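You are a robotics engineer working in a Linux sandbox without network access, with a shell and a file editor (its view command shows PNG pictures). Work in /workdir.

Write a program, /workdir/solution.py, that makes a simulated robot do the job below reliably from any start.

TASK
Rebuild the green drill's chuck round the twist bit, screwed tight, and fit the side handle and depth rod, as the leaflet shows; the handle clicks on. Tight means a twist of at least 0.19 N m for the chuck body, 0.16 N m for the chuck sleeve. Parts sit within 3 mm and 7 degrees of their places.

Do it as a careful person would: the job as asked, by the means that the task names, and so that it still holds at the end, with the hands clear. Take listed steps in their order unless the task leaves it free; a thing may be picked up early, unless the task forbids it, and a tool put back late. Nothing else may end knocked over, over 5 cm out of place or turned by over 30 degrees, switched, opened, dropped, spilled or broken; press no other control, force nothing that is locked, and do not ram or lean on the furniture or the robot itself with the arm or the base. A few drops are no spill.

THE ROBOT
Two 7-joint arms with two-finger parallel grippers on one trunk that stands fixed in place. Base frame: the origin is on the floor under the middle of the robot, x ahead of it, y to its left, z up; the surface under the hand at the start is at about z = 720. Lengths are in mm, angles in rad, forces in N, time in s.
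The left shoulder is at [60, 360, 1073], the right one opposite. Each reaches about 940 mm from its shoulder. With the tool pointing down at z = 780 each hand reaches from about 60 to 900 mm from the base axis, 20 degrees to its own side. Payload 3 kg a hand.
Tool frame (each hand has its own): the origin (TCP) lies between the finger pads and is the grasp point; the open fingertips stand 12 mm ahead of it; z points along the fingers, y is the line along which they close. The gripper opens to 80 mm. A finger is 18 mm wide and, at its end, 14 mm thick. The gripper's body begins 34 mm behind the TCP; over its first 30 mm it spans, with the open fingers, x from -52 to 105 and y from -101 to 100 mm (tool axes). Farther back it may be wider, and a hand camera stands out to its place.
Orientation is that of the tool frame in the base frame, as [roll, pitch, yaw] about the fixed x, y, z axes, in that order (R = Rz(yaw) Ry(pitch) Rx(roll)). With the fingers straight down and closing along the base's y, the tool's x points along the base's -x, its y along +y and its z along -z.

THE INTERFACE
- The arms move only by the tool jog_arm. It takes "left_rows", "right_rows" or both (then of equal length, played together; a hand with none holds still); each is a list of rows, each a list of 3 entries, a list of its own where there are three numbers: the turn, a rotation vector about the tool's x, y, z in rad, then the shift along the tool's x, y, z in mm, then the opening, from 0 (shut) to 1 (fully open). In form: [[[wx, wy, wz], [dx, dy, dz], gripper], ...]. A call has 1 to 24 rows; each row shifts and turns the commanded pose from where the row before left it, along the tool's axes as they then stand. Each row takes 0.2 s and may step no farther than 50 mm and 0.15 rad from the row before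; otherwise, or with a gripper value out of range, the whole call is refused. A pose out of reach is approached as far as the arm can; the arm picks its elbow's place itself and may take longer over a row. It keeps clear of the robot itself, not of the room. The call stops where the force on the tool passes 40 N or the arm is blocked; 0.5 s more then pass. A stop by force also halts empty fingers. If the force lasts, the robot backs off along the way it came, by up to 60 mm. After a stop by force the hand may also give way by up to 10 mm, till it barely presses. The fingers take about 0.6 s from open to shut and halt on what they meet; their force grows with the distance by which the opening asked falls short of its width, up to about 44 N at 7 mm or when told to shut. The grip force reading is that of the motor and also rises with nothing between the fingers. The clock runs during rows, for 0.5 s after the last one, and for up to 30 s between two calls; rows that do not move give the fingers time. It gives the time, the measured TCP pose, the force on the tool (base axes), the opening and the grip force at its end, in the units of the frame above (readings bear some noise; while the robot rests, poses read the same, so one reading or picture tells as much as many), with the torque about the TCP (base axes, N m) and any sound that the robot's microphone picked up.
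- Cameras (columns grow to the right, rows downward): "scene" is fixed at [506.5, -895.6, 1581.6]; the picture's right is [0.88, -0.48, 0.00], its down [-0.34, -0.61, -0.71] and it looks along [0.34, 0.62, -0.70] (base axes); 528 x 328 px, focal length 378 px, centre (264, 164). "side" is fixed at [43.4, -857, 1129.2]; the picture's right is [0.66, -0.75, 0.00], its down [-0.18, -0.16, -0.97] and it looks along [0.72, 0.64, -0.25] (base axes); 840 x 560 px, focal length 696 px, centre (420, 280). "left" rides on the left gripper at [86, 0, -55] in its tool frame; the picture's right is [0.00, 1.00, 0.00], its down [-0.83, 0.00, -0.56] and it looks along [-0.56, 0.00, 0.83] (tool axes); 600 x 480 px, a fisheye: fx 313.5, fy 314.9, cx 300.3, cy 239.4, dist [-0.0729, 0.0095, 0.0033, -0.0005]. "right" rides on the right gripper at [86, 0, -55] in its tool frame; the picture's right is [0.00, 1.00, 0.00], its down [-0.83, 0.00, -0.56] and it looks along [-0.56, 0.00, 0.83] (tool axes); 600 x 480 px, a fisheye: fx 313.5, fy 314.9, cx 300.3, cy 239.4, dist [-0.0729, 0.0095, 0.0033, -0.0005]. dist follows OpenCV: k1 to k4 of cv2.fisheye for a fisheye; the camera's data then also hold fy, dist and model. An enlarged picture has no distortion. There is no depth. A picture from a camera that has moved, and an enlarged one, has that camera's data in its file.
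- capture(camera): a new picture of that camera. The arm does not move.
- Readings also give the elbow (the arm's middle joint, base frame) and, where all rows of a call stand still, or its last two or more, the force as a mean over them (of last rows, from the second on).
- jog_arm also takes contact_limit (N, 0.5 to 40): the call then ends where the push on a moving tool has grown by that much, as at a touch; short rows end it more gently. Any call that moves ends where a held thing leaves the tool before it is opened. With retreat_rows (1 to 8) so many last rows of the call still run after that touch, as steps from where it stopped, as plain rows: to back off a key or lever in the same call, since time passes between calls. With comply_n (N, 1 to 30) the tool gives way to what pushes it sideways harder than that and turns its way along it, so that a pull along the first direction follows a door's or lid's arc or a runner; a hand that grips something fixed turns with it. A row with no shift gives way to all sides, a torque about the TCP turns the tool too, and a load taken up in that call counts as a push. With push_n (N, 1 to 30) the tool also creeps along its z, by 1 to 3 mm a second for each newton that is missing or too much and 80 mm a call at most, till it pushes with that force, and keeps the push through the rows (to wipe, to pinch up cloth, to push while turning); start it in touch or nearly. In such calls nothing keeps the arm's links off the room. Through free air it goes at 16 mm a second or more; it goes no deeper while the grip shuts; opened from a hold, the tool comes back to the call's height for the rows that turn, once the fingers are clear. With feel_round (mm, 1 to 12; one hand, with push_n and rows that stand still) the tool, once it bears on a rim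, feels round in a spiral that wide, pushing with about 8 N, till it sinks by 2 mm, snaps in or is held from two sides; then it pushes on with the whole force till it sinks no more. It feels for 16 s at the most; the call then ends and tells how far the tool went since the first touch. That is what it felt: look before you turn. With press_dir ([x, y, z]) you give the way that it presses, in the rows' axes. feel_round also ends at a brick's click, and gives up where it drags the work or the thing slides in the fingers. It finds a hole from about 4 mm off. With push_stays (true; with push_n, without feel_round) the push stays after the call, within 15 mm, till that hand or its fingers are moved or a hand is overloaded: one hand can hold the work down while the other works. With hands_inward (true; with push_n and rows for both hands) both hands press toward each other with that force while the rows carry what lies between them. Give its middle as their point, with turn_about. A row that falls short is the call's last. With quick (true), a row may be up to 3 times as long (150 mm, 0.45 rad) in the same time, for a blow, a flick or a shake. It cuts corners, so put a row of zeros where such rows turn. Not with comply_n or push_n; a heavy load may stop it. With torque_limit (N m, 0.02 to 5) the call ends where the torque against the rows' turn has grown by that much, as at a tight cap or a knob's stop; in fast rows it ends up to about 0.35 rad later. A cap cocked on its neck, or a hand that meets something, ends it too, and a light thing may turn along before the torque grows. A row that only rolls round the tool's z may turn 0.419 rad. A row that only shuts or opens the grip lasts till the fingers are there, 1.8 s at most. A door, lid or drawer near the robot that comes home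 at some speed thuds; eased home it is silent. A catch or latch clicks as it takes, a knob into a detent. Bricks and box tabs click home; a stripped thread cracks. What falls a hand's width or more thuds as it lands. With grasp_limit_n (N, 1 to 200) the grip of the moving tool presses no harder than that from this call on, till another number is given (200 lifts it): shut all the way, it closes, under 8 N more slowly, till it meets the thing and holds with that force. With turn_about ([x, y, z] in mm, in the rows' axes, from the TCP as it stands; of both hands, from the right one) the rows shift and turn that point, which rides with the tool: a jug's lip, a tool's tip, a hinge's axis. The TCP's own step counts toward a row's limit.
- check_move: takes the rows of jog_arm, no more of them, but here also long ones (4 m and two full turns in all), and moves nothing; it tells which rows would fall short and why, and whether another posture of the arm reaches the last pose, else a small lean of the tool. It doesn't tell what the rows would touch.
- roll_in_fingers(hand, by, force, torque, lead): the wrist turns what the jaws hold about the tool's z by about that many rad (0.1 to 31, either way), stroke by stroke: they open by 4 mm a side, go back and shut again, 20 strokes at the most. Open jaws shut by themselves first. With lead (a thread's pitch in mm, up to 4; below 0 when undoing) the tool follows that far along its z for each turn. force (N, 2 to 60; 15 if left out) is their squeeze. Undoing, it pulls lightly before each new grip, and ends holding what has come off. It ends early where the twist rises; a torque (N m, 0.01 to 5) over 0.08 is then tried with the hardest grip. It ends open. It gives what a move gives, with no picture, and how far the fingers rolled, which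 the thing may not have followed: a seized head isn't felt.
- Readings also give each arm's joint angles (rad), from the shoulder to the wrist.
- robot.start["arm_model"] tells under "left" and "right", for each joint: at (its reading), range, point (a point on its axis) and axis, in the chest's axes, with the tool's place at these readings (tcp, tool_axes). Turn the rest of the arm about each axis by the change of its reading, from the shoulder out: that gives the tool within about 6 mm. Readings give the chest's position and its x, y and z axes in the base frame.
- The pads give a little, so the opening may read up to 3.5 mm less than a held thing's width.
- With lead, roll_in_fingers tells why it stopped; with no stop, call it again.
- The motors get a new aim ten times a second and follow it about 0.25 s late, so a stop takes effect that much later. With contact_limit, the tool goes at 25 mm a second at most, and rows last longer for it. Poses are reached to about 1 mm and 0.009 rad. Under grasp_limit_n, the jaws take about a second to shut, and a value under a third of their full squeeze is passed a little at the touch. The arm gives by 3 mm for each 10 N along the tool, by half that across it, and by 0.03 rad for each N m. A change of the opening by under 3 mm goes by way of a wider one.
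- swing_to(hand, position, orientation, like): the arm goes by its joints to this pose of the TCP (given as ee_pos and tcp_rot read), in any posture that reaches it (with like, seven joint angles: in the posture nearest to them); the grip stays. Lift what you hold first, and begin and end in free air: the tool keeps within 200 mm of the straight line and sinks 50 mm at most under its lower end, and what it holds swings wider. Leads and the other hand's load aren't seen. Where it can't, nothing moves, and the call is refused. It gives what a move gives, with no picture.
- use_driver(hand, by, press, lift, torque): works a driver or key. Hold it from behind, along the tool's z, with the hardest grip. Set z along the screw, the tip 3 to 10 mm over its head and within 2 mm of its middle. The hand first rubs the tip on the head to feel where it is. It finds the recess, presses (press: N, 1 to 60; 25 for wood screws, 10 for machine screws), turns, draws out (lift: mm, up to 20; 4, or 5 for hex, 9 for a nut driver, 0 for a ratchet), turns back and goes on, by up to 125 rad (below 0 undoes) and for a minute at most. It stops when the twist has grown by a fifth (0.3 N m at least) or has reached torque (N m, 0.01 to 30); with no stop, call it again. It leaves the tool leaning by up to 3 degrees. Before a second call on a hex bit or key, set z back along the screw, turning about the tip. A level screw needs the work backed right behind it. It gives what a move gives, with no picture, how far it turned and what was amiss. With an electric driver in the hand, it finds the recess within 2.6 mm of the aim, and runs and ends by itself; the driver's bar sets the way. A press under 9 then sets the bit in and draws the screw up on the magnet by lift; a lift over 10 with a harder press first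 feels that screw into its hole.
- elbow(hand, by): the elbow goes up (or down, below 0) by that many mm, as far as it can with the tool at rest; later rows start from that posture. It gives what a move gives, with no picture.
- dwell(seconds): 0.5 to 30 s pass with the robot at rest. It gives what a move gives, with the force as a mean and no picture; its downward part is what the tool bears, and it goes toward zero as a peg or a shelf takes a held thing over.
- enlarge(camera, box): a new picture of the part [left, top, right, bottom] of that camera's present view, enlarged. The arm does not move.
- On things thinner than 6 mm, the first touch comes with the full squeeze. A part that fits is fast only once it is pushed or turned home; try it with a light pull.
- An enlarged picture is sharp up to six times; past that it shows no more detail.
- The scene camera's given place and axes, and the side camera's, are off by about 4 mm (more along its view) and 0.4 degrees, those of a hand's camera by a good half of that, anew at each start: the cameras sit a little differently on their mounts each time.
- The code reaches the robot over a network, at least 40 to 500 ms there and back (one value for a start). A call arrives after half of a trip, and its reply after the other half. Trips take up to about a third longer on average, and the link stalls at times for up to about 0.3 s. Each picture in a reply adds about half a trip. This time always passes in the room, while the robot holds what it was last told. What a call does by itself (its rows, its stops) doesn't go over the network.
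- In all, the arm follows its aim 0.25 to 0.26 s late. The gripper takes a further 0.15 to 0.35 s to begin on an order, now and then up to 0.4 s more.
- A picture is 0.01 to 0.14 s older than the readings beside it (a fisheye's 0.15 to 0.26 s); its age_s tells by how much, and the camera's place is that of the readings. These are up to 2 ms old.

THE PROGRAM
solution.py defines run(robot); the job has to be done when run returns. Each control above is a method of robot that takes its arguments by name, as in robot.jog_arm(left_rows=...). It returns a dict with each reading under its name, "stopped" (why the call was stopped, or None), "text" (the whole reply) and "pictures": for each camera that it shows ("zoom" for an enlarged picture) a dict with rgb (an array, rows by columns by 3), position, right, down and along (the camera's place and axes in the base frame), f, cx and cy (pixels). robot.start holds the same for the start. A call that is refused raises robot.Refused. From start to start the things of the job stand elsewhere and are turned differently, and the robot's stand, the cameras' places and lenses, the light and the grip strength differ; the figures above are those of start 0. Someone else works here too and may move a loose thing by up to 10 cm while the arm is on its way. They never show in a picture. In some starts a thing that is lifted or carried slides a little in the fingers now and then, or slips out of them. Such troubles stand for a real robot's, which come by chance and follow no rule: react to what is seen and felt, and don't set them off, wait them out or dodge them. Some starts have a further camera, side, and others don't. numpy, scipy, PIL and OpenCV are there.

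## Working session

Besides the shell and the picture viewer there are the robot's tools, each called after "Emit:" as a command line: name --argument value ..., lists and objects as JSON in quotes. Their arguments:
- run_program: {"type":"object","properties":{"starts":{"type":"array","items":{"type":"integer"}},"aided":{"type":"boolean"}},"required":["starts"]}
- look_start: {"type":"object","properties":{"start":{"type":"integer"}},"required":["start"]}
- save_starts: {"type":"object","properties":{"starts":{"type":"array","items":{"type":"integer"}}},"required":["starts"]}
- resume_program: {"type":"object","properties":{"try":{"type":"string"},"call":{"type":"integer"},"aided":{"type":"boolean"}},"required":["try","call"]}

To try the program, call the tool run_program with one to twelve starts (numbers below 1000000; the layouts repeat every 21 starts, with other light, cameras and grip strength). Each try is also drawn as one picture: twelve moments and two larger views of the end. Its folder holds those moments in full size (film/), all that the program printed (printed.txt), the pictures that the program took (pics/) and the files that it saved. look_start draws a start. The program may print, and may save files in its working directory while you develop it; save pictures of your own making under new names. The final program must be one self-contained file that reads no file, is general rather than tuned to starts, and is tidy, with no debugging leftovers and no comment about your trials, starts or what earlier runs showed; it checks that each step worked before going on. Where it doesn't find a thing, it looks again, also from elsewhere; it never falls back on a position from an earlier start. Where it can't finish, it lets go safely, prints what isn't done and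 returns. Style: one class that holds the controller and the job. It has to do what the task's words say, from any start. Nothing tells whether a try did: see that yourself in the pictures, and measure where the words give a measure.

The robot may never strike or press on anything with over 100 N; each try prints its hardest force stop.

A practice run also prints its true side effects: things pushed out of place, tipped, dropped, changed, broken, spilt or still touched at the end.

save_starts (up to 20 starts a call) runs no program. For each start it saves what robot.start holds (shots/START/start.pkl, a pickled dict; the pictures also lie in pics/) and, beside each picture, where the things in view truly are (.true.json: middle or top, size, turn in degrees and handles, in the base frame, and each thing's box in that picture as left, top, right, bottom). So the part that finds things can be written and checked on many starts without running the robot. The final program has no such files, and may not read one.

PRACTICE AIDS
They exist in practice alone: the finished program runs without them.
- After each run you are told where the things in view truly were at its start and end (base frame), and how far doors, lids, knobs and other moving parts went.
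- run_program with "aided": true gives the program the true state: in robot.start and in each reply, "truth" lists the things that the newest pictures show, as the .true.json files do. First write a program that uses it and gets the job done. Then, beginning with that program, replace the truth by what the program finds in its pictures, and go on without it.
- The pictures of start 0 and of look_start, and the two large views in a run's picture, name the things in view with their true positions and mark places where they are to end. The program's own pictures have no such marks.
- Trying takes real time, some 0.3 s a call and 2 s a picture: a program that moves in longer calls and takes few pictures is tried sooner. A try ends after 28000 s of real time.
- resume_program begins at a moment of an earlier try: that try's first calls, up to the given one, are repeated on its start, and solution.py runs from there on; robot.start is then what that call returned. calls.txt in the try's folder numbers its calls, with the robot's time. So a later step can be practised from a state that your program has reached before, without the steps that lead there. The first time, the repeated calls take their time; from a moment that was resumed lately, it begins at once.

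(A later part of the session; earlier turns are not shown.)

```bash
cd /workdir; head -c 29000 a.py
```

```text
"""Rebuilds the drill's chuck round the twist bit and fits the side handle and the depth rod.

Lengths are in mm and angles in rad. A pose is a 4 x 4 matrix; a hold is the pose of a part in the
tool's frame. Things are found as patches in the hand cameras' pictures and measured by fitting
their edges. A part that no hand can take straight to its place is set down and gripped anew.
"""
from functools import partial
from itertools import islice, product
from types import SimpleNamespace as Record

import cv2
import numpy as np
from scipy.sparse.csgraph import shortest_path
from scipy.spatial import ConvexHull, cKDTree
from scipy.spatial.transform import Rotation as Rot

DEG = np.pi / 180
UP = np.array([0.0, 0.0, 1.0])
DOWN = np.diag([-1.0, 1.0, -1.0])
SIDE = {'right': 1, 'left': -1}
TABLE = 720.0
PAD = 3.8                   # the pads' middle along the tool's z
LEAST_ROOM = 3.0            # what the hand keeps from things that it is not to touch


# ---------------------------------------------------------------- poses

def pose(p=(0, 0, 0), turn=(0, 0, 0)):
    T = np.eye(4)
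    T[:3, :3] = turn if np.ndim(turn) == 2 else Rot.from_rotvec(turn).as_matrix()
    T[:3, 3] = p
    return T


def upright(p=(0, 0, 0), yaw=0.0):
    return pose(p, yaw * UP)


def inv(T):
    return np.linalg.inv(T)


def apply(T, X):
    return np.asarray(X, float) @ T[:3, :3].T + T[:3, 3]


def shifted(T, by):
    return pose(by) @ T


def raised(T, by):
    return shifted(T, by * UP)


def turned(T, centre, turn):
    return pose(centre, turn) @ shifted(T, -np.asarray(centre))


def yaw_of(T):
    return np.arctan2(T[1, 0], T[0, 0])


def wrap(a, period=2 * np.pi):
    return (a + period / 2) % period - period / 2


def gap(A, B):
    """The distance and the angle between two poses."""
    return np.linalg.norm(A[:3, 3] - B[:3, 3]), Rot.from_matrix(A[:3, :3].T @ B[:3, :3]).magnitude()


def swing(a, b):
    """The shortest turn from the direction a to the direction b, as a rotation vector."""
    axis = np.cross(a, b)
    size = np.linalg.norm(axis)
    return (axis / size if size > 1e-9 else np.array([0.0, 1.0, 0.0])) * np.arctan2(size, np.dot(a, b))


def tool_at(p, yaw=0.0, lean=0.0, back=PAD):
    """A tool pose with p between the pads. The camera sits opposite to yaw; the fingers lean toward yaw."""
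    R = Rot.from_euler('ZY', [yaw, -lean]).as_matrix() @ DOWN
    return pose(np.asarray(p, float) - back * R[:, 2], R)


def wrist_yaw(hand, T):
    """The yaw of one or more tool poses, within that wrist's range."""
    middle = SIDE[hand] * 62 * DEG
    return middle + wrap(np.arctan2(-T[..., 1, 0] - T[..., 0, 1], T[..., 1, 1] - T[..., 0, 0]) - middle)


def split(hand, T):
    """A tool pose as position, lean (a rotation vector) and yaw."""
    return np.r_[T[:3, 3], swing(-UP, T[:3, 2]), wrist_yaw(hand, T)]


def line(hand, A, B, step, turn, eased=False):
    """The poses after A on the straight way to B; if eased, they close up toward both ends."""
    a = split(hand, A)
    d = split(hand, B) - a
    n = max(np.linalg.norm(d[:3]) / step, (np.linalg.norm(d[3:6]) + abs(d[6])) / turn, 0.1)
    n = int(np.ceil(1.5 * n + 1 if eased else n))
    s = np.arange(1, n + 1) / n
    s = s * s * (3 - 2 * s) if eased else s
    return [pose(v[:3], v[3:6]) @ upright(yaw=v[6]) @ pose(turn=DOWN) for v in a + np.outer(s, d)]


# ---------------------------------------------------------------- shapes
# A shape has convex solids, whose outline is seen, and marks: edges on its faces. An edge is
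# sampled as rows of point, direction and the normal of its face.

def lathe(*profile, at=(0, 0)):
    a = np.arange(48) * np.pi / 24
    return np.vstack([np.c_[at[0] + r * np.cos(a), at[1] + r * np.sin(a), np.full(48, z)] for r, z in profile])


def mirrored(*corners):
    return np.array([(x, s * y, z) for x, y, z in corners for s in (-1, 1)], float)


def block(lo, hi):
    return np.array(list(product(*zip(lo, hi))), float)


def circle(r, z, n, at=(0, 0), flank=False, normal=UP):
    a = (np.arange(n) + 0.5) * 2 * np.pi / n
    out = np.c_[np.cos(a), np.sin(a), np.zeros(n)]
    return np.c_[r * out + (*at, z), np.cross(UP, out), out if flank else np.tile(normal, (n, 1))]


def segment(a, b, n, normal=UP):
    a, b = np.array(a, float), np.array(b, float)
    along = np.linspace(0.15, 0.85, n)[:, None]
    return np.c_[a + along * (b - a), np.tile(np.r_[(b - a) / np.linalg.norm(b - a), normal], (n, 1))]


def polygon(corners, n, normal=UP):
    return np.vstack([segment(a, b, n, normal) for a, b in zip(corners, np.roll(corners, -1, 0))])


def rectangle(lo, hi, z, n, flank=False):
    E = polygon([(lo[0], lo[1], z), (hi[0], lo[1], z), (hi[0], hi[1], z), (lo[0], hi[1], z)], n)
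    return np.c_[E[:, :6], np.cross(E[:, 3:6], UP)] if flank else E


def creases(solid, step):
    hull, found = ConvexHull(solid), []
    for i, k in np.ndindex(hull.neighbors.shape):
        a, b = solid[np.delete(hull.simplices[i], k)]
        n, m = hull.equations[[i, hull.neighbors[i, k]], :3]
        if i < hull.neighbors[i, k] and n @ m < 0.98 and np.linalg.norm(a - b) > 2.5:
            found.append(segment(a, b, int(np.linalg.norm(a - b) / step), n + m))
    return np.vstack(found)


def shape(solids=(), marks=(), step=1.5, floor=-np.inf):
    """step: the spacing of the outline's samples; floor: the height under which it is hidden."""
    marks = np.vstack(marks) if len(marks) else np.zeros((0, 9))
    points = np.vstack([*solids, marks[:, :3]])
    return Record(solids=list(solids), marks=marks, step=step, floor=floor, points=points,
                  middle=(points.min(0) + points.max(0)) / 2, size=np.ptp(points, axis=0).max(),
                  long_axis=np.ptp(points, axis=0).argmax())


def sunk(form, depth):
    """A shape that stands that deep in a hole."""
    return shape(form.solids, step=form.step, floor=depth + 1) if depth else form


def finger_edges(width, side):
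    ends = np.array([[(7.91, 9.6, 10.22), (8.49, 9.41, -4.6)], [(9.04, 8.1, -4.82), (-8.88, 8.1, -4.87)],
                     [(8.51, 0, -4.6), (8.49, 9.41, -4.6)], [(-8.46, -0.11, -4.88), (-8.88, 8.1, -4.87)],
                     [(5.85, -0.21, 12.33), (8.34, 14.18, 10.8)], [(8.34, 14.18, 10.8), (8.21, 14.45, -5.25)]])
    return np.vstack([segment(a, b, 14, (1, 0, 0)) for a, b in (ends + (0, width / 2, 0)) * (1, side, 1)])


def finger_solids(width):
    """The fingers and the near part of the gripper's body, as the hand's camera sees them."""
    w = width / 2
    tip = block((-9.3, w - 0.5, -5.5), (9.3, w + 15, 12.8))
    shank = np.vstack([block((-9.5, w + 7.5, -5), (9.5, w + 17, -5)), block((-12, w + 15, -36), (12, w + 32, -22))])
    return [s * (1, side, 1) for s in (tip, shank) for side in (-1, 1)] + [block((-25, -60, -60), (25, 60, -34))]


def hand_boxes(width):
    """Boxes round the two fingertips, the fingers, the gripper's body, its camera and the wrist, in the tool's frame."""
    w = width / 2
    finger = np.array([[(-8.5, w, -5), (8.5, w + 14.5, 12.3)], [(-9.5, w + 8, -13), (9.5, w + 21, -5)],
                       [(-10, w + 10, -34), (10, w + 27, -13)]])
    rest = [[(-25, -103, -112), (25, 103, -34)], [(-30, -70, -112), (30, 70, -60)],
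            [(-15, 40, -130), (15, 103, -112)], [(-52, -22, -90), (-25, 22, -46)],
            [(72, -16, -90), (96, 16, -49.5)], [(96, -16, -90), (111, 16, -64)], [(25, -10, -108), (74, 10, -70)],
            [(0, -70, -152), (55, -20, -108)], [(25, -92, -152), (80, -45, -108)], [(-47, -24, -280), (47, 24, -108)],
            [(-24, -47, -280), (24, 47, -108)], [(-37, -37, -280), (37, 37, -108)]]
    return np.array([np.sort(box * (1, side, 1), 0) for box in finger for side in (-1, 1)] + rest)


# The drill's frame lies on top of its collar, with x along the pistol grip.
NOSE_HEIGHT = 220.0
LANE, TABLE_EDGE = -125.0, -250.0       # along the drill's y: the open strip in front of it, and where the table ends
NOSE = shape(marks=[circle(4.9, 16.9, 24), circle(8.9, 3.85, 30, flank=True), circle(8.9, 0, 24, flank=True),
                    circle(19.55, 0, 60, flank=True), circle(21.4, -1.8, 60, flank=True),
                    circle(21.4, -21.9, 60, flank=True), circle(26.9, -21.9, 50, flank=True)])
PLATE = block((-71, -58, -220), (188, 73, -204))
PLATE_SCREWS = [(175, -45), (-56, -45), (175, 59), (-56, 59)]
DRILL = shape(marks=[np.delete(rectangle(PLATE[0], PLATE[-1], -204, 24), np.s_[48:72], 0), NOSE.marks[::3],
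                     *[circle(5, -203, 10, at) for at in PLATE_SCREWS[:3]]])
DRILL_BULK = [lathe((9, 0), (5, 17)), lathe((27, -22), (21.4, 0)),
              lathe((28, -22), (38, -60), (42, -85), (42, -204)), block((30, -24, -204), (160, 24, -135)),
              block((-45, 33, -204), (45, 60, -60)), block((65, 20, -204), (180, 72, -160))]

# The leaflet's frame lies in the middle of its lower edge, with y toward its back.
PAGE = np.array([(-210, 0, 0), (210, 0, 0), (210, 134, 265), (-210, 134, 265)], float)
LEAFLET = shape(marks=[polygon(PAGE, 30, (0, -0.89, 0.45))])
LEAFLET_BULK = np.vstack([PAGE, PAGE[:2] + (0, 193, 0)])

# Each part's frame lies in the middle of its foot (the handle's: under its ring, x toward the lug).
RING_TOP, LUG = 18.3, 39.8
HANDLE = shape(
    [lathe((28.85, 0), (28.85, RING_TOP)), block((27, -7.4, 0), (47.5, 7.4, RING_TOP)),
     block((-46, -9, 0), (-27, 9, RING_TOP)),
     lathe((10, 42), (14.9, 48), (14.9, 134), (12, 138))[:, ::-1] * (-1, 1, 1) + (0, 0, 15)],
    [circle(21.65, RING_TOP, 60), circle(3.3, RING_TOP, 16, (LUG, 0)),
     circle(21.65, 0, 60, normal=-UP), circle(3.3, 0, 16, (LUG, 0), normal=-UP)], step=3)

BODY_TOP, SLOT, SLOT_DEPTH = 33.0, 9.15, 15.0
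SLOTS = [rectangle((4.86, -3.3), (13.44, 3.3), BODY_TOP, 7) @ np.kron(np.eye(3), upright(yaw=k * 120 * DEG)[:3, :3])
         for k in range(3)]
FACE = shape(marks=[circle(3.3, BODY_TOP, 20), circle(14.3, BODY_TOP, 36), *SLOTS])
BODY = shape([lathe((18.4, 0), (19.4, 1), (19.4, 8)), lathe((15.2, 8), (15.2, 32), (14.3, BODY_TOP))],
             [FACE.marks[:56]], step=2)

SLEEVE = shape([lathe((20.5, 0), (21.3, 1.5), (21.3, 21), (14.06, 36))],
               [circle(10.67, 36, 40), circle(14.06, 36, 40)], step=2)

JAW = shape([mirrored((3, 2, 0), (-3, 2, 0), (4, 3, 1.2), (-4, 3, 1.2), (4, 3, 16), (-4, 3, 16)),
             mirrored((4, 3, 16), (4, 3, 18.3), (-3.6, 3, 16), (-6, 0.8, 16), (-0.6, 3, 30.7), (-3.6, 3, 30.7),
                      (-6, 0.8, 30.7), (-1.25, 2.3, 32), (-2.5, 2.3, 32), (-4.9, 0.6, 32))], step=0.6)
CREASED_JAW = shape(JAW.solids, [creases(solid, 0.9) for solid in JAW.solids], JAW.step)

FLUTED = 0.07               # the least flicker of brightness along the bit's flutes
BIT = shape([lathe((2.6, 0), (2.87, 0.5), (2.87, 91), (0.3, 93))], step=1.2)
ROD = shape([lathe((2.6, 0), (2.96, 0.5), (2.96, 124.5), (2.6, 125)), lathe((7.5, 30), (7.5, 42))], step=1.2)

# The rack's frame lies in the middle of its top, with x along the rows of holes.
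RACK_HEIGHT = 34.0
RACK_BULK = block((-85, -45, -RACK_HEIGHT), (85, 45, 0))
HOLES = [(-50, -25, -9), (0, -25, -9), (50, -25, -9), (0, 25, -28), (60, 25, -29)]
RACK_SCREWS = [(75, 0), (-75, 0)]
BURR = lathe((3, 0), (3, 32), at=(-60, 25))
RACK = shape([solid + hole for form, hole in zip((JAW, JAW, JAW, BIT, ROD), HOLES) for solid in form.solids],
             [rectangle(RACK_BULK[0], RACK_BULK[-1], 0, 24), rectangle(RACK_BULK[0], RACK_BULK[-1], -RACK_HEIGHT, 20, True),
              *[circle(4.5, 1, 10, at) for at in RACK_SCREWS]], step=4, floor=1)


def edges(form, eye, hiders=()):
    """The edges of a shape that are seen from eye: rows of point and direction."""
    look = form.middle - eye
    look /= np.linalg.norm(look)
    right = np.cross(look, (0.31, 0.52, 0.79))
    right /= np.linalg.norm(right)
    plane = np.c_[right, np.cross(look, right)]

    def flat(X):
        return (X - eye) @ plane / np.maximum((X - eye) @ look, 1)[:, None]

    def outside(E, hull):
        return (flat(E[:, :3]) @ hull.equations[:, :2].T + hull.equations[:, 2]).max(1) > 1e-3

    hulls = [ConvexHull(flat(s)) for s in form.solids]
    found = [form.marks[((eye - form.marks[:, :3]) * form.marks[:, 6:]).sum(1) > 0, :6]]
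    for solid, hull in zip(form.solids, hulls):
        corner = solid[hull.vertices]
        side = np.roll(corner, -1, 0) - corner
        length = np.linalg.norm(side, axis=1)
        s = np.arange(form.step / 2, length.sum(), form.step)
        i = np.searchsorted(np.cumsum(length), s)
        along = side[i] / length[i, None]
        E = np.c_[corner[i] + along * (s - np.cumsum(length)[i] + length[i])[:, None], along]
        for other in hulls:
            if other is not hull:
                E = E[outside(E, other)]
        found.append(E[E[:, 2] > form.floor])
    E = np.vstack(found)
    for solid in hiders:
        E = E[outside(E, ConvexHull(flat(solid)))]
    return E


# ---------------------------------------------------------------- fitting shapes to pictures

def view_of(picture, camera, hiders=()):
    """A picture with its lens, its camera's pose and the solids that may hide a part of it."""
    return Record(log=cv2.GaussianBlur(np.log(picture['rgb'].astype(np.float32) + 12), (0, 0), 1), camera=camera,
                  f=(picture['f'], picture.get('fy') or picture['f']), dist=picture.get('dist'),
                  centre=(picture['cx'], picture['cy']), hiders=list(hiders), maps={})


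def pixels(view, x, y, z):
    """The column and the row of points that are given in the camera's frame."""
    scale = 1 / np.maximum(z, 1)
    if view.dist is not None:
        r = np.hypot(x, y) * scale + 1e-9
        scale = scale * np.arctan(r) * np.polyval([*view.dist[::-1], 1], np.arctan(r) ** 2) / r
    return x * scale * view.f[0] + view.centre[0], y * scale * view.f[1] + view.centre[1]


def project(view, X):
    return np.stack(pixels(view, *np.moveaxis(apply(inv(view.camera), X), -1, 0)), -1)


def seen_edges(view, form, T):
    hiders = [apply(inv(T), s) for s in view.hiders]
    return edges(form, apply(inv(T), view.camera[:3, 3]), hiders)


def in_picture(view, E, T):
    """Where edges lie in a picture, their normals, and which of them are inside it."""
    uv = project(view, apply(T, E[:, :3]))
    along = project(view, apply(T, E[:, :3] + 0.05 * E[:, 3:])) - uv
    along /= np.linalg.norm(along, axis=1, keepdims=True) + 1e-12
    inside = ((uv > 4) & (uv < np.array(view.log.shape[1::-1]) - 4)).all(1)
    return uv, along[:, ::-1] * (1, -1), inside


def scale_at(view, form, T):
    return view.f[0] / np.linalg.norm(apply(T, form.middle) - view.camera[:3, 3])


def nearest_edges(view, uv, normal, reach):
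    """The offset along each normal to the best edge within reach pixels, and that edge's strength."""
    s = np.arange(-int(reach) - 2, int(reach) + 3.0)
    across = np.linspace(-3, 3, 5)[:, None] * (normal[:, None, None, ::-1] * (1, -1))
    at = (uv[:, None, None] + s[:, None, None] * normal[:, None, None] + across - 0.5).astype(np.float32)
    at = at.reshape(len(uv), -1, 2)
    colour = cv2.remap(view.log, at[..., 0], at[..., 1], cv2.INTER_LINEAR, borderMode=cv2.BORDER_REPLICATE)
    colour = colour.reshape(len(uv), len(s), 5, 3).mean(2)
    slope = np.linalg.norm(colour[:, 2:] - colour[:, :-2], axis=2)
    before, here, after = slope[:, :-2], slope[:, 1:-1], slope[:, 2:]
    merit = ((here >= before) & (here >= after)) * np.minimum(here, 0.25) * np.exp(-1.4 * (s[2:-2] / reach) ** 2)
    best = np.arange(len(uv)), merit.argmax(1)
    a, b, c = before[best], here[best], after[best]
    offset = s[2:-2][best[1]] + np.clip(0.5 * (a - c) / (a - 2 * b + c - 1e-9), -0.5, 0.5)
    return offset, (merit[best] > 0) * np.clip((b - 0.02) / 0.06, 0, 1)


def fit(views, form, T, spread, about=None, reaches=(1.2, 0.8, 0.5, 0.3, 0.2), slack=0.0):
    """Refines the pose T of a shape. spread: how far it may be off (shift, turn) in the frame about;
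    slack: by how much each view may show it thicker or thinner than it is.

    Returns the pose and the share of the shape's edges that the pictures bear out."""
    about = upright(apply(T, form.middle)) if about is None else about
    spread = np.asarray(spread, float)

    def placed(x):
        return about @ pose(*(x * spread).reshape(2, 3)) @ inv(about) @ T

    x, share, unit = np.zeros(6), 0.0, np.eye(6 + len(views))
    for reach in reaches:
        found = []
        for view, own in zip(views, unit[6:, 6:]):
            E = seen_edges(view, form, placed(x))
            uv, normal, inside = in_picture(view, E, placed(x))
            if inside.sum() >= 8:
                E, uv, normal, scale = E[inside], uv[inside], normal[inside], scale_at(view, form, T)
                moved = [project(view, apply(placed(x + 1e-3 * e), E[:, :3])) - uv for e in np.eye(6)]
                slopes = np.c_[1e3 * (moved * normal).sum(2).T, np.tile(slack * scale * own, (len(E), 1))]
                far = max(3.0, reach * scale)
                found.append((slopes, *nearest_edges(view, uv, normal, far), np.full(len(E), far)))
        if not found:
            return T, 0.0
        J, miss, weight, size = map(np.concatenate, zip(*found))
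        step = np.zeros(len(unit))
        for _ in range(12):
            w = 0.3 * weight / (1 + (4 * (miss - J @ step) / size) ** 2) ** 1.5
            step = np.linalg.solve(J.T @ (J * w[:, None]) + unit, J.T @ (w * miss) - x @ unit[:6])
        x = x + step[:6]
        share = np.mean(np.minimum(2 * weight, 1) * (abs(miss - J @ step) < 0.6 * size))
    return placed(x), share


def edge_maps(view, blur):
    """How clear an edge each pixel of a blurred picture shows, for each of 12 directions; the rim reads 0."""
    if blur not in view.maps:
        soft = cv2.GaussianBlur(view.log, (0, 0), blur) * blur
        x, y = cv2.Sobel(soft, -1, 1, 0), cv2.Sobel(soft, -1, 0, 1)
        products = np.stack([np.einsum('uvc,uvc->uv', *pair) for pair in ((x, x), (x, y), (y, y))])
        products[:, [0, -1]] = products[:, :, [0, -1]] = 0
        c, s = np.cos(np.arange(12) * np.pi / 12), np.sin(np.arange(12) * np.pi / 12)
        view.maps[blur] = np.tanh(abs(np.tensordot(np.float32(np.c_[c * c, 2 * c * s, s * s]), products, 1)) ** 0.5)
    return view.maps[blur]


def matches(views, form, starts, grain, *spans):
    """Each start pose, shifted by up to each span either way to where its edges match best; the best first."""
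    shifts = np.zeros((1, 3))
    for span in np.array(spans, float):
        n = int(np.ceil(np.linalg.norm(span) / grain))
        shifts = (shifts[:, None] + np.linspace(-1, 1, 2 * n + 1)[:, None] * span).reshape(-1, 3)
    merit = np.zeros((len(starts), len(shifts)))
    for view in views:
        maps = edge_maps(view, max(1, round(0.6 * grain * scale_at(view, form, starts[0]))))
        moves = np.float32(shifts @ view.camera[:3, :3]).T[..., None]
        for i, T in enumerate(starts):
            E = seen_edges(view, form, T)
            E = E[in_picture(view, E, T)[2]]
            if len(E) < 8:
                continue
            E = E[::1 + len(E) // 150]
            direction = np.round(np.arctan2(*in_picture(view, E, T)[1].T[::-1]) * 12 / np.pi).astype(int) % 12
            u, v = pixels(view, *(np.float32(apply(inv(view.camera) @ T, E[:, :3])).T[:, None] + moves))
            merit[i] += maps.take(np.ravel_multi_index((direction, v.astype(int), u.astype(int)), maps.shape, 'clip')).mean(1)
    return [shifted(starts[i], shifts[merit[i].argmax()]) for i in np.argsort(-merit.max(1))]


def search(*arguments):
    return matches(*arguments)[0]


def yawed(form, T, degrees):
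    """The pose T turned about the upright through the shape's middle by each of the angles."""
    return [turned(T, apply(T, form.middle), a * DEG * UP) for a in degrees]


def search_level(views, form, T, grain, span, yaws=(0,)):
    """Searches round the pose T in its level plane."""
    return search(views, form, yawed(form, T, yaws), grain, (span, 0, 0), (0, span, 0))


def refit_hold(views, part, T, hold):
    """The hold of a part in the tool at T as the views show it; it may have slid and swung between the pads."""
    down = T[:3, 1] * T[2, 1] - UP
    down /= np.linalg.norm(down)
    pads = pose(apply(T, (0, 0, PAD)), np.c_[np.cross(T[:3, 1], down), T[:3, 1], down])
    grain, thin = max(0.5, part.form.step / 2), part.long and part.round
    notch = 3 * grain / np.linalg.norm(apply(hold, part.skin), axis=1).max()
    views = [view for view in views if not thin or np.linalg.norm((inv(T @ hold) @ view.camera)[:2, 3]) > 30]
    best, slid = (0.45, T @ hold), range(-8, 21, 4)
    for slides, turn, enough in (([0], 0, 0.9), (slid, 6 * DEG, 0.7), (slid, 24 * DEG, 0))[int(thin):]:
        turns = notch * np.arange(-round(turn / notch), round(turn / notch) + 1)
        for by in slides:
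            starts = [shifted(turned(T @ hold, pads[:3, 3], a * T[:3, 1]), by * down) for a in turns]
            P = search(views, part.form, starts, grain, (0.5 + thin + 3 * turn) * pads[:3, 0], 1.8 * down)
            P, share = fit(views, part.form, P, (0.5, 0.4, 3, 0.03, 0.02 if thin else 0.04, 0.03), pads, slack=0.2 * thin)
            best = max(best, (share - 0.003 * abs(by) - turn / 4, P), key=lambda entry: entry[0])
        if best[0] > enough:
            break
    return inv(T) @ best[1]


# ---------------------------------------------------------------- finding things on the table

CELL = 2.0
CHART = np.stack(np.meshgrid(np.arange(500, 1000, CELL), np.arange(-680, 540, CELL), [0.0], indexing='ij'), -1)[:, :, 0]


def chart(view, z, bulk=()):
    """A wide view redrawn on the heights z, as the colour's departure from the wood's; nan where hidden."""
    free = np.zeros(view.log.shape[:2], np.uint8)
    cv2.circle(free, tuple(int(c) for c in view.centre), int(0.98 * view.f[0]), 1, -1)
    free[int(0.85 * len(free)):] = 0
    for solid in (*view.hiders, *bulk):
        cv2.fillConvexPoly(free, cv2.convexHull(project(view, solid).astype(np.int32)), 0)
    uv = (project(view, CHART + np.multiply.outer(z, UP)) - 0.5).astype(np.float32)
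    colour = cv2.remap(view.log, uv, None, cv2.INTER_LINEAR)
    colour[cv2.remap(free, uv, None, cv2.INTER_NEAREST) == 0] = np.nan
    return colour - np.nanmedian(colour[20:170], (0, 1))


def strongest(views, z, tint, size):
    """The place on the level z that is most strongly tinted over about size mm."""
    level = sum(np.clip(np.nan_to_num(chart(view, z) @ tint), 0, 0.5) for view in views)
    level = cv2.GaussianBlur(level, (0, 0), size / CELL)
    return CHART[np.unravel_index(level.argmax(), level.shape)] + z * UP


def unlike_wood(colour, shade=0.0):
    """How surely a colour, given as its departure from the wood's, is that of steel or black plastic."""
    grey = colour[..., 2] - colour[..., 0]
    return np.clip(np.maximum((grey - 0.05) / 0.1, (3 * grey - colour.mean(-1) - shade - 0.25) / 0.4), 0, 1)


def patches(view, form, starts, bulk, ground):
    """Poses in which a part would cover a dark or grey patch of a wide view, with their scores.

    ground: for each cell of the chart, how far over the table a part would lie there; nan where it can't."""
    found, charts = [], {}
    for T in starts:
        middle = apply(T, form.middle)
        z = round(middle[2])
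        if z not in charts:
            colour = chart(view, z + np.nan_to_num(ground), bulk)
            colour[np.isnan(ground)] = np.nan
            shade = cv2.medianBlur(np.clip(128 - 100 * np.nan_to_num(colour.mean(2)), 0, 255).astype(np.uint8), 61)
            charts[z] = np.nan_to_num(unlike_wood(colour, (shade - 128.0) / 100), nan=0.2).astype(np.float32)
        half = int(np.linalg.norm(np.ptp(form.points, axis=0)) / 2 / CELL) + 10
        stamp = np.zeros((2 * half + 1,) * 2, np.uint8)
        for solid in form.solids:
            corners = np.round((apply(T, solid) - middle)[:, 1::-1] / CELL + half).astype(np.int32)
            cv2.fillConvexPoly(stamp, cv2.convexHull(corners), 1)
        away = cv2.distanceTransform(1 - stamp, cv2.DIST_L2, 3) * CELL
        border = (away > 3 + 0.15 * (z - TABLE)) & (away < 12 + 0.3 * (z - TABLE))
        score = cv2.filter2D(charts[z], -1, stamp / stamp.sum() - border / border.sum()) * ~np.isnan(ground)
        for i, k in np.argwhere((score > 0.25) & (score == cv2.dilate(score, np.ones((15, 15))))):
            found.append((score[i, k], shifted(T, CHART[i, k] - middle * (1, 1, 0) + ground[i, k] * UP)))
    return found


def colours(views, X):
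    """The departure from each view's usual colour at the points X."""
    return np.array([cv2.remap(view.log, np.float32(project(view, X)[None] - 0.5), None, cv2.INTER_LINEAR,
                               borderMode=cv2.BORDER_REPLICATE)[0] - np.median(view.log[::8, ::8], (0, 1)) for view in views])


def flicker(views, P, z):
    """How much the brightness ripples along the bit at the pose P, from the height z on."""
    axis, ripples = apply(P, np.outer(np.arange(z, z + 28, 0.5), UP)), []
    for view, by in product(views, (-1.2, 0, 1.2)):
        across = np.cross(view.camera[:3, 3] - P[:3, 3], P[:3, 2])
        shade = colours([view], axis + by * across / np.linalg.norm(across))[0].mean(1)
        ripples.append(abs((shade[24:] + shade[:-24]) / 2 - shade[12:-12]))
    return np.median(ripples)


def recognise(views, part, guess, propped):
    """The pose in which near views show a part that lies about like the guess, or None.

    It lies in one of its ways to rest or, if propped, with an end on something."""
    form = CREASED_JAW if part.form is JAW else part.form
    ground, tilt = apply(guess, form.points)[:, 2].min(), 0.15 * propped
    rests = [resting(form, rest[2, :3] + slope * rest[0, :3])
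             for rest in part.rests for slope in ((-0.36, -0.18, 0.18, 0.36) if propped else [0])]
    for notches, grain, span, swerve in ((1, 2, 16, 0.26), (1 / 3, 0.6, 2.4, 0.085))[:2 - propped]:
        place = (*apply(guess, form.middle)[:2], ground - TABLE)
        starts = [P for rest in rests for P in yawed(form, shifted(rest, place), headings(part, rest, notches))
                  if not part.long or abs(np.cross(P[:3, form.long_axis], guess[:3, form.long_axis])[2]) < swerve]
        found = matches(views, form, starts, grain, (span, 0, 0), (0, span, 0))
        guess = found[0]
    spread, reaches = (2, 2, 0.3 + 20 * tilt, tilt, tilt, 0.1), (5, 3.5, 2) * propped + (1.2, 0.8, 0.5, 0.3, 0.3)
    P, share = max((fit(views, form, P, spread, reaches=reaches) for P in found[:1 + 3 * propped]), key=lambda entry: entry[1])
    P = P if propped else raised(P, (guess - P)[2, 3])
    if share < (0.62 if form is HANDLE else 0.45 + tilt if part.long else 0.5):
        return None
    if form is ROD:
        return P if (colours(views, apply(P, np.outer((33, 36, 39), UP))) @ (1, -1, 0)).mean() > 0.3 else None
    if ground < TABLE + 2 * RACK_HEIGHT and unlike_wood(colours(views, apply(P, part.skin))).mean() < 0.5:
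        return None
    if form is BIT:
        foot, tip = flicker(views, P, 4), flicker(views, P, 60)
        return None if max(foot, tip) < FLUTED else P @ pose((0, 0, BIT.size), (np.pi, 0, 0)) if foot > tip else P
    return P


def nested(views, part, nest):
    """The pose in which near views show a part that has dropped into a nest or sits cocked on its rim, or None."""
    high = min(nest.depth, 24) / 2
    tilts = product(range(-24, 25, 12), range(-24, 25, 12), [0])
    tilts = product([0], (0, -9, -18, -27), range(-18, 19, 6)) if part.form is HANDLE else tilts
    straight = nest.hidden, high, 1.0, [(0, 0, 0)], 0.55
    cocked = (5, nest.hidden - 4, 3.0, tilts, 0.7) if nest.hidden else (0, high, 4.0, tilts, 0.55)
    for hidden, rise, play, turns, least in [straight, cocked][not nest.hidden:]:
        form, starts = sunk(part.form, hidden), [nest.pose @ pose(rise * UP, DEG * np.array(turn)) for turn in turns]
        spread = (play, play, 2, 0.03 * play, 0.03 * play, 0.1 * (not part.round))
        found = matches(views, form, starts, min(play / 2, form.step), *np.diag((play, play, min(high + 1, 4 * hidden or 99))))
        P, share = max((fit(views, form, P, spread, reaches=np.geomspace(1.2 * play, 0.4, 6)) for P in found[:3]),
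                       key=lambda entry: entry[1])
        if share > least:
            return P
    return None


# ---------------------------------------------------------------- reach and room

def postures(model, chest, hand, poses):
    """For each tool pose: how far the joints stay from their ends (-1: out of reach), and their places."""
    poses = np.array(poses)
    lo, hi = np.array(model['range']).T + [[0.06], [-0.06]]
    lo[3], lo[2], hi[2] = 0.47, -0.7, 0.7
    out = poses[:, :2, 3] - model['point'][0][:2]
    q = np.tile([0, 0.7, 0, 1.5, 0, 0.5, 0], (len(poses), 1))
    q[:, 0] = SIDE[hand] * np.arctan2(out[:, 1], out[:, 0])
    q[:, 6] = q[:, 0] - SIDE[hand] * wrist_yaw(hand, poses)
    for _ in range(30):
        q = np.clip(q, lo, hi)
        R, p, axes, points = np.tile(np.eye(3), (len(q), 1, 1)), 
```

```bash
cd /workdir; tail -c +28900 a.py
```

```text
30):
        q = np.clip(q, lo, hi)
        R, p, axes, points = np.tile(np.eye(3), (len(q), 1, 1)), np.tile(chest, (len(q), 1)), [], []
        for i, (axis, point) in enumerate(zip(np.array(model['axis']), np.array(model['point']))):
            axes.append(R @ axis)
            points.append(R @ point + p)
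            R = R @ Rot.from_rotvec(np.outer(q[:, i] - model['at'][i], axis)).as_matrix()
            p = points[-1] - R @ point
        tcp, axes, points = R @ model['tcp'] + p, np.stack(axes, 1), np.stack(points, 1)
        turn = poses[:, :3, :3] @ np.array(model['tool_axes']) @ R.transpose(0, 2, 1)
        miss = np.c_[(poses[:, :3, 3] - tcp) / 300, Rot.from_matrix(turn).as_rotvec()][..., None]
        reached = np.linalg.norm(miss[..., 0], axis=1) < 0.004
        if reached.all():
            break
        J = np.concatenate([np.cross(axes, tcp[:, None] - points) / 300, axes], 2)
        pull = (J @ miss)[..., 0]
        J = J * ~((q <= lo) & (pull < 0) | (q >= hi) & (pull > 0))[..., None]
        step = (J @ np.linalg.solve(J.transpose(0, 2, 1) @ J + 1e-3 * np.eye(6), miss))[..., 0]
        q = q + step / np.maximum(1, abs(step).max(1, keepdims=True) / 0.3)
    spare = np.maximum(np.minimum(q - lo, hi - q)[:, [3, 5, 6]].min(1), 0)
    return np.where(reached, spare, -1.0), points


def skin(solids, step):
    """Points on the surface of convex solids, about step apart."""
    found = []
    for solid in solids:
        for a, b, c in solid[ConvexHull(solid).simplices]:
            n = int(np.linalg.norm([b - a, c - a], axis=1).max() / step) + 2
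            s, t = np.array(np.triu_indices(n + 1)) / n
            found.append(a + np.outer(s, b - a) + np.outer(1 - t, c - a))
    X = np.vstack(found)
    return X[np.unique(np.round(X / step), axis=0, return_index=True)[1]]


def distance(T, boxes, points):
    """The least distance, up to 25 mm, from boxes that ride at T to the points; below 0 if one is inside."""
    X = apply(inv(T), points)
    X = X[((X > boxes.min((0, 1)) - 25) & (X < boxes.max((0, 1)) + 25)).all(1), None]
    beyond = np.maximum(boxes[:, 0] - X, X - boxes[:, 1])
    return np.sqrt((np.maximum(beyond, 0) ** 2).sum(2).min(initial=625)) or beyond.max(2).min()


def lowest(T, boxes):
    """The height of the lowest corner of boxes that ride at T."""
    return T[2, 3] + (boxes * T[2, :3]).min(1).sum(1).min()


def room(T, boxes, points):
    """The room that boxes have at T among the points and over the table, which they may come nearer to."""
    return min(max(0, distance(T, boxes, points)), LEAST_ROOM + (lowest(T, boxes) - TABLE) / 2.5)


def cheapest_route(nodes, length, cost):
    """The cheapest chain from the first node to the second. A leg is costed only once it looks worth it."""
    weight = np.array([[length(a, b) for b in nodes] for a in nodes])
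    costed = set()
    while True:
        total, before = shortest_path(weight, indices=1, return_predecessors=True)
        if np.isinf(total[0]):
            return None
        chain = [0]
        while chain[-1] != 1:
            chain.append(before[chain[-1]])
        legs = set(zip(chain, chain[1:])) - costed
        if not legs:
            return [nodes[i] for i in chain[1:]]
        for i, k in legs:
            weight[i, k] = weight[k, i] = weight[i, k] + cost(nodes[i], nodes[k])
            costed |= {(i, k), (k, i)}


# ---------------------------------------------------------------- the parts

def grips(point, width, leans=(0,), yaws=(0, 180), back=PAD, final=False, rest=pose()):
    """Ways to grip a part from above when it lies as in rest. With a final one it can be put in its place."""
    return [Record(pose=inv(rest) @ tool_at(apply(rest, point), yaw * DEG, lean * DEG, back), width=width, final=final,
                   rough=False) for yaw in yaws for lean in leans]


def resting(form, up):
    """The pose of a part on the table with its direction up upward, its length along x and its middle over the origin."""
    T = pose(turn=swing(np.array(up) / np.linalg.norm(up), UP))
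    T = upright(yaw=-np.arctan2(*T[1::-1, form.long_axis].round(6))) @ T
    return shifted(T, (*-apply(T, form.middle)[:2], TABLE - apply(T, form.points)[:, 2].min()))


def headings(part, P, notches=1.0):
    """The angles in degrees, so many notches apart, by which a part at the pose P can be turned to look different."""
    return [0] if part.round and abs(P[2, 2]) > 0.9 else np.arange(0, 360, notches * part.notch)


def tips_at(p, yaw, lean):
    """A tool pose with the fingertips' lowest edge just over the point p."""
    T = tool_at((0, 0, 0), yaw * DEG, lean * DEG)
    return shifted(T, p + 0.3 * UP - apply(T, (8.5 * np.sign(lean), 0, 12.3)))


def low_grips(rest, point, width, final=False):
    """Grips on a thin part that lies in the pose rest: the fingertips reach the table beside the point."""
    poses = [inv(rest) @ tips_at((*apply(rest, point)[:2], TABLE), yaw, lean)
             for yaw in (0, 180) for lean in (-52, -30, 0, 30)]
    return [Record(pose=T, width=width, final=final and T[2, 2] < -0.7, rough=False) for T in poses]


def by_pads_only(choice, points):
    """The grips with which only the pads touch a part."""
    return [grip for grip in choice if distance(grip.pose, hand_boxes(grip.width)[2:], points) > 2]


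def rough_grips(part):
    """Grips from all sides on a part as it lies. It may turn between the fingers as they shut."""
    X, found = apply(part.pose, part.skin), []
    foot = X[:, 2].min() + 1.2 * (X[:, 2].min() > TABLE + 2 * RACK_HEIGHT)
    along = np.eye(3)[part.form.long_axis] * part.form.size
    for share, yaw, lean in product((0, -0.3, 0.3), range(0, 360, 20), (-50, -25, 0, 30)):
        point = apply(part.pose, part.form.middle + share * along)
        T = max(tips_at((*point[:2], foot), yaw, lean), tool_at(point, yaw * DEG, lean * DEG), key=lambda T: T[2, 3])
        between = apply(inv(T), X)
        width = 2 * abs(between[abs(between[:, 0]) < 14, 1]).max()
        if width < 66 and not (share and part.round and not part.long):
            found.append(Record(pose=inv(part.pose) @ T, width=width, final=False, rough=True))
    return by_pads_only(found, part.skin)


def new_part(name, form, choice, rests, stands=()):
    """rests: how it may come to lie; stands: how else it can be set down.

    A part's pose is None while it is held or lost; depth is how far it must rise to come out of a hole."""
    points, is_round, is_long = skin(form.solids, 4), form is not HANDLE and form is not JAW, form.size > 60
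    return Record(name=name, form=form, skin=points, boxes=np.array([(s.min(0), s.max(0)) for s in form.solids]),
                  grips=by_pads_only(choice, points), rests=rests, stands=[*rests, *stands], round=is_round, long=is_long,
                  notch=6 if is_long else 24, spins=[upright(yaw=a * DEG) for a in range(0, 360, 10 if is_round else 360)],
                  pose=None, depth=0.0, hole=None, seat=None, last_seen=None, lost_at=[])


def new_parts():
    """The handle, the chuck body, the three jaws, the bit, the sleeve and the rod."""
    handle_rests = [resting(HANDLE, up) for up in (UP, (0, 0.26, -1), (0, -0.26, -1))]
    handle = grips((0, 0, 12.5), 57.5, yaws=(180, 160, 200), final=True)
    handle += grips((0, 0, 13), 57.5, (-25, 25), final=True) + grips((0, 0, 12.5), 57.5, yaws=(130, 230, 50, -50))
    handle += grips((-62, 0, 16), 30, (-29, 0, 19)) + grips((-118, 0, 16), 30, (-45, 0, 30))
    for rest in handle_rests[1:]:
        handle += grips((-75, 0, 15), 30, (-28, 0, 18), rest=rest)
    body_rests = [resting(BODY, up) for up in (UP, (1, 0, -0.175), -UP)]
    body = grips((0, 0, 23.5), 30.5, (0, 48), [0], final=True)
    body += grips((0, 0, 23.5), 30.5, (-45, -25, 25, -100, 100, -70, 70), [0]) + grips((0, 0, 5), 38.8, (130, 180, -130), [0])
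    sleeve_rests = [resting(SLEEVE, up) for up in (UP, (1, 0, 0), -UP)]
    sleeve = grips((0, 0, 15), 42.5, [-52], [0], 6, True) + grips((0, 0, 16), 42.5, [38], [0], 6)
    sleeve += grips((0, 0, 14), 42.5, (-30, 0, 30, -90, 90, 130, 180, -130), [0])
    jaw_rests = [resting(JAW, up) for up in (UP, (0, 1, 0), (0, -1, 0), (-1, 0, 0), (1, 0, 0.135))]
    jaw = grips((3, 0, 21.5), 6, final=True) + grips((4.5, 0, 22.5), 6, (-15, -8, 8, 15), final=True)
    jaw += grips((-0.9, 0, 22), 9.8, (-12, 0, 12), (90, 270))
    for rest, width in zip(jaw_rests[1:], (9.8, 9.8, 6, 6)):
        jaw += low_grips(rest, (-0.9, 0, 16.5), width)
    bit_rest, rod_rest = resting(BIT, (1, 0, 0)), resting(ROD, (1, 0, -0.055))
    bit = grips((0, 0, 72), 6, (35, 42, 50), [0], final=True) + low_grips(bit_rest, (0, 0, 66), 6, final=True)
    rod = grips((0, 0, 114), 6, (38, 45, 52), [0], final=True) + low_grips(rod_rest, (0, 0, 106), 6, final=True)
    return [new_part('side handle', HANDLE, handle, handle_rests, [resting(HANDLE, (1, 0, 0))]),
            new_part('chuck body', BODY, body, body_rests), *[new_part('chuck jaw', JAW, jaw, jaw_rests) for _ in range(3)],
            new_part('twist bit', BIT, bit, [bit_rest]), new_part('chuck sleeve', SLEEVE, sleeve, sleeve_rests),
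            new_part('depth rod', ROD, rod, [rod_rest])]
```

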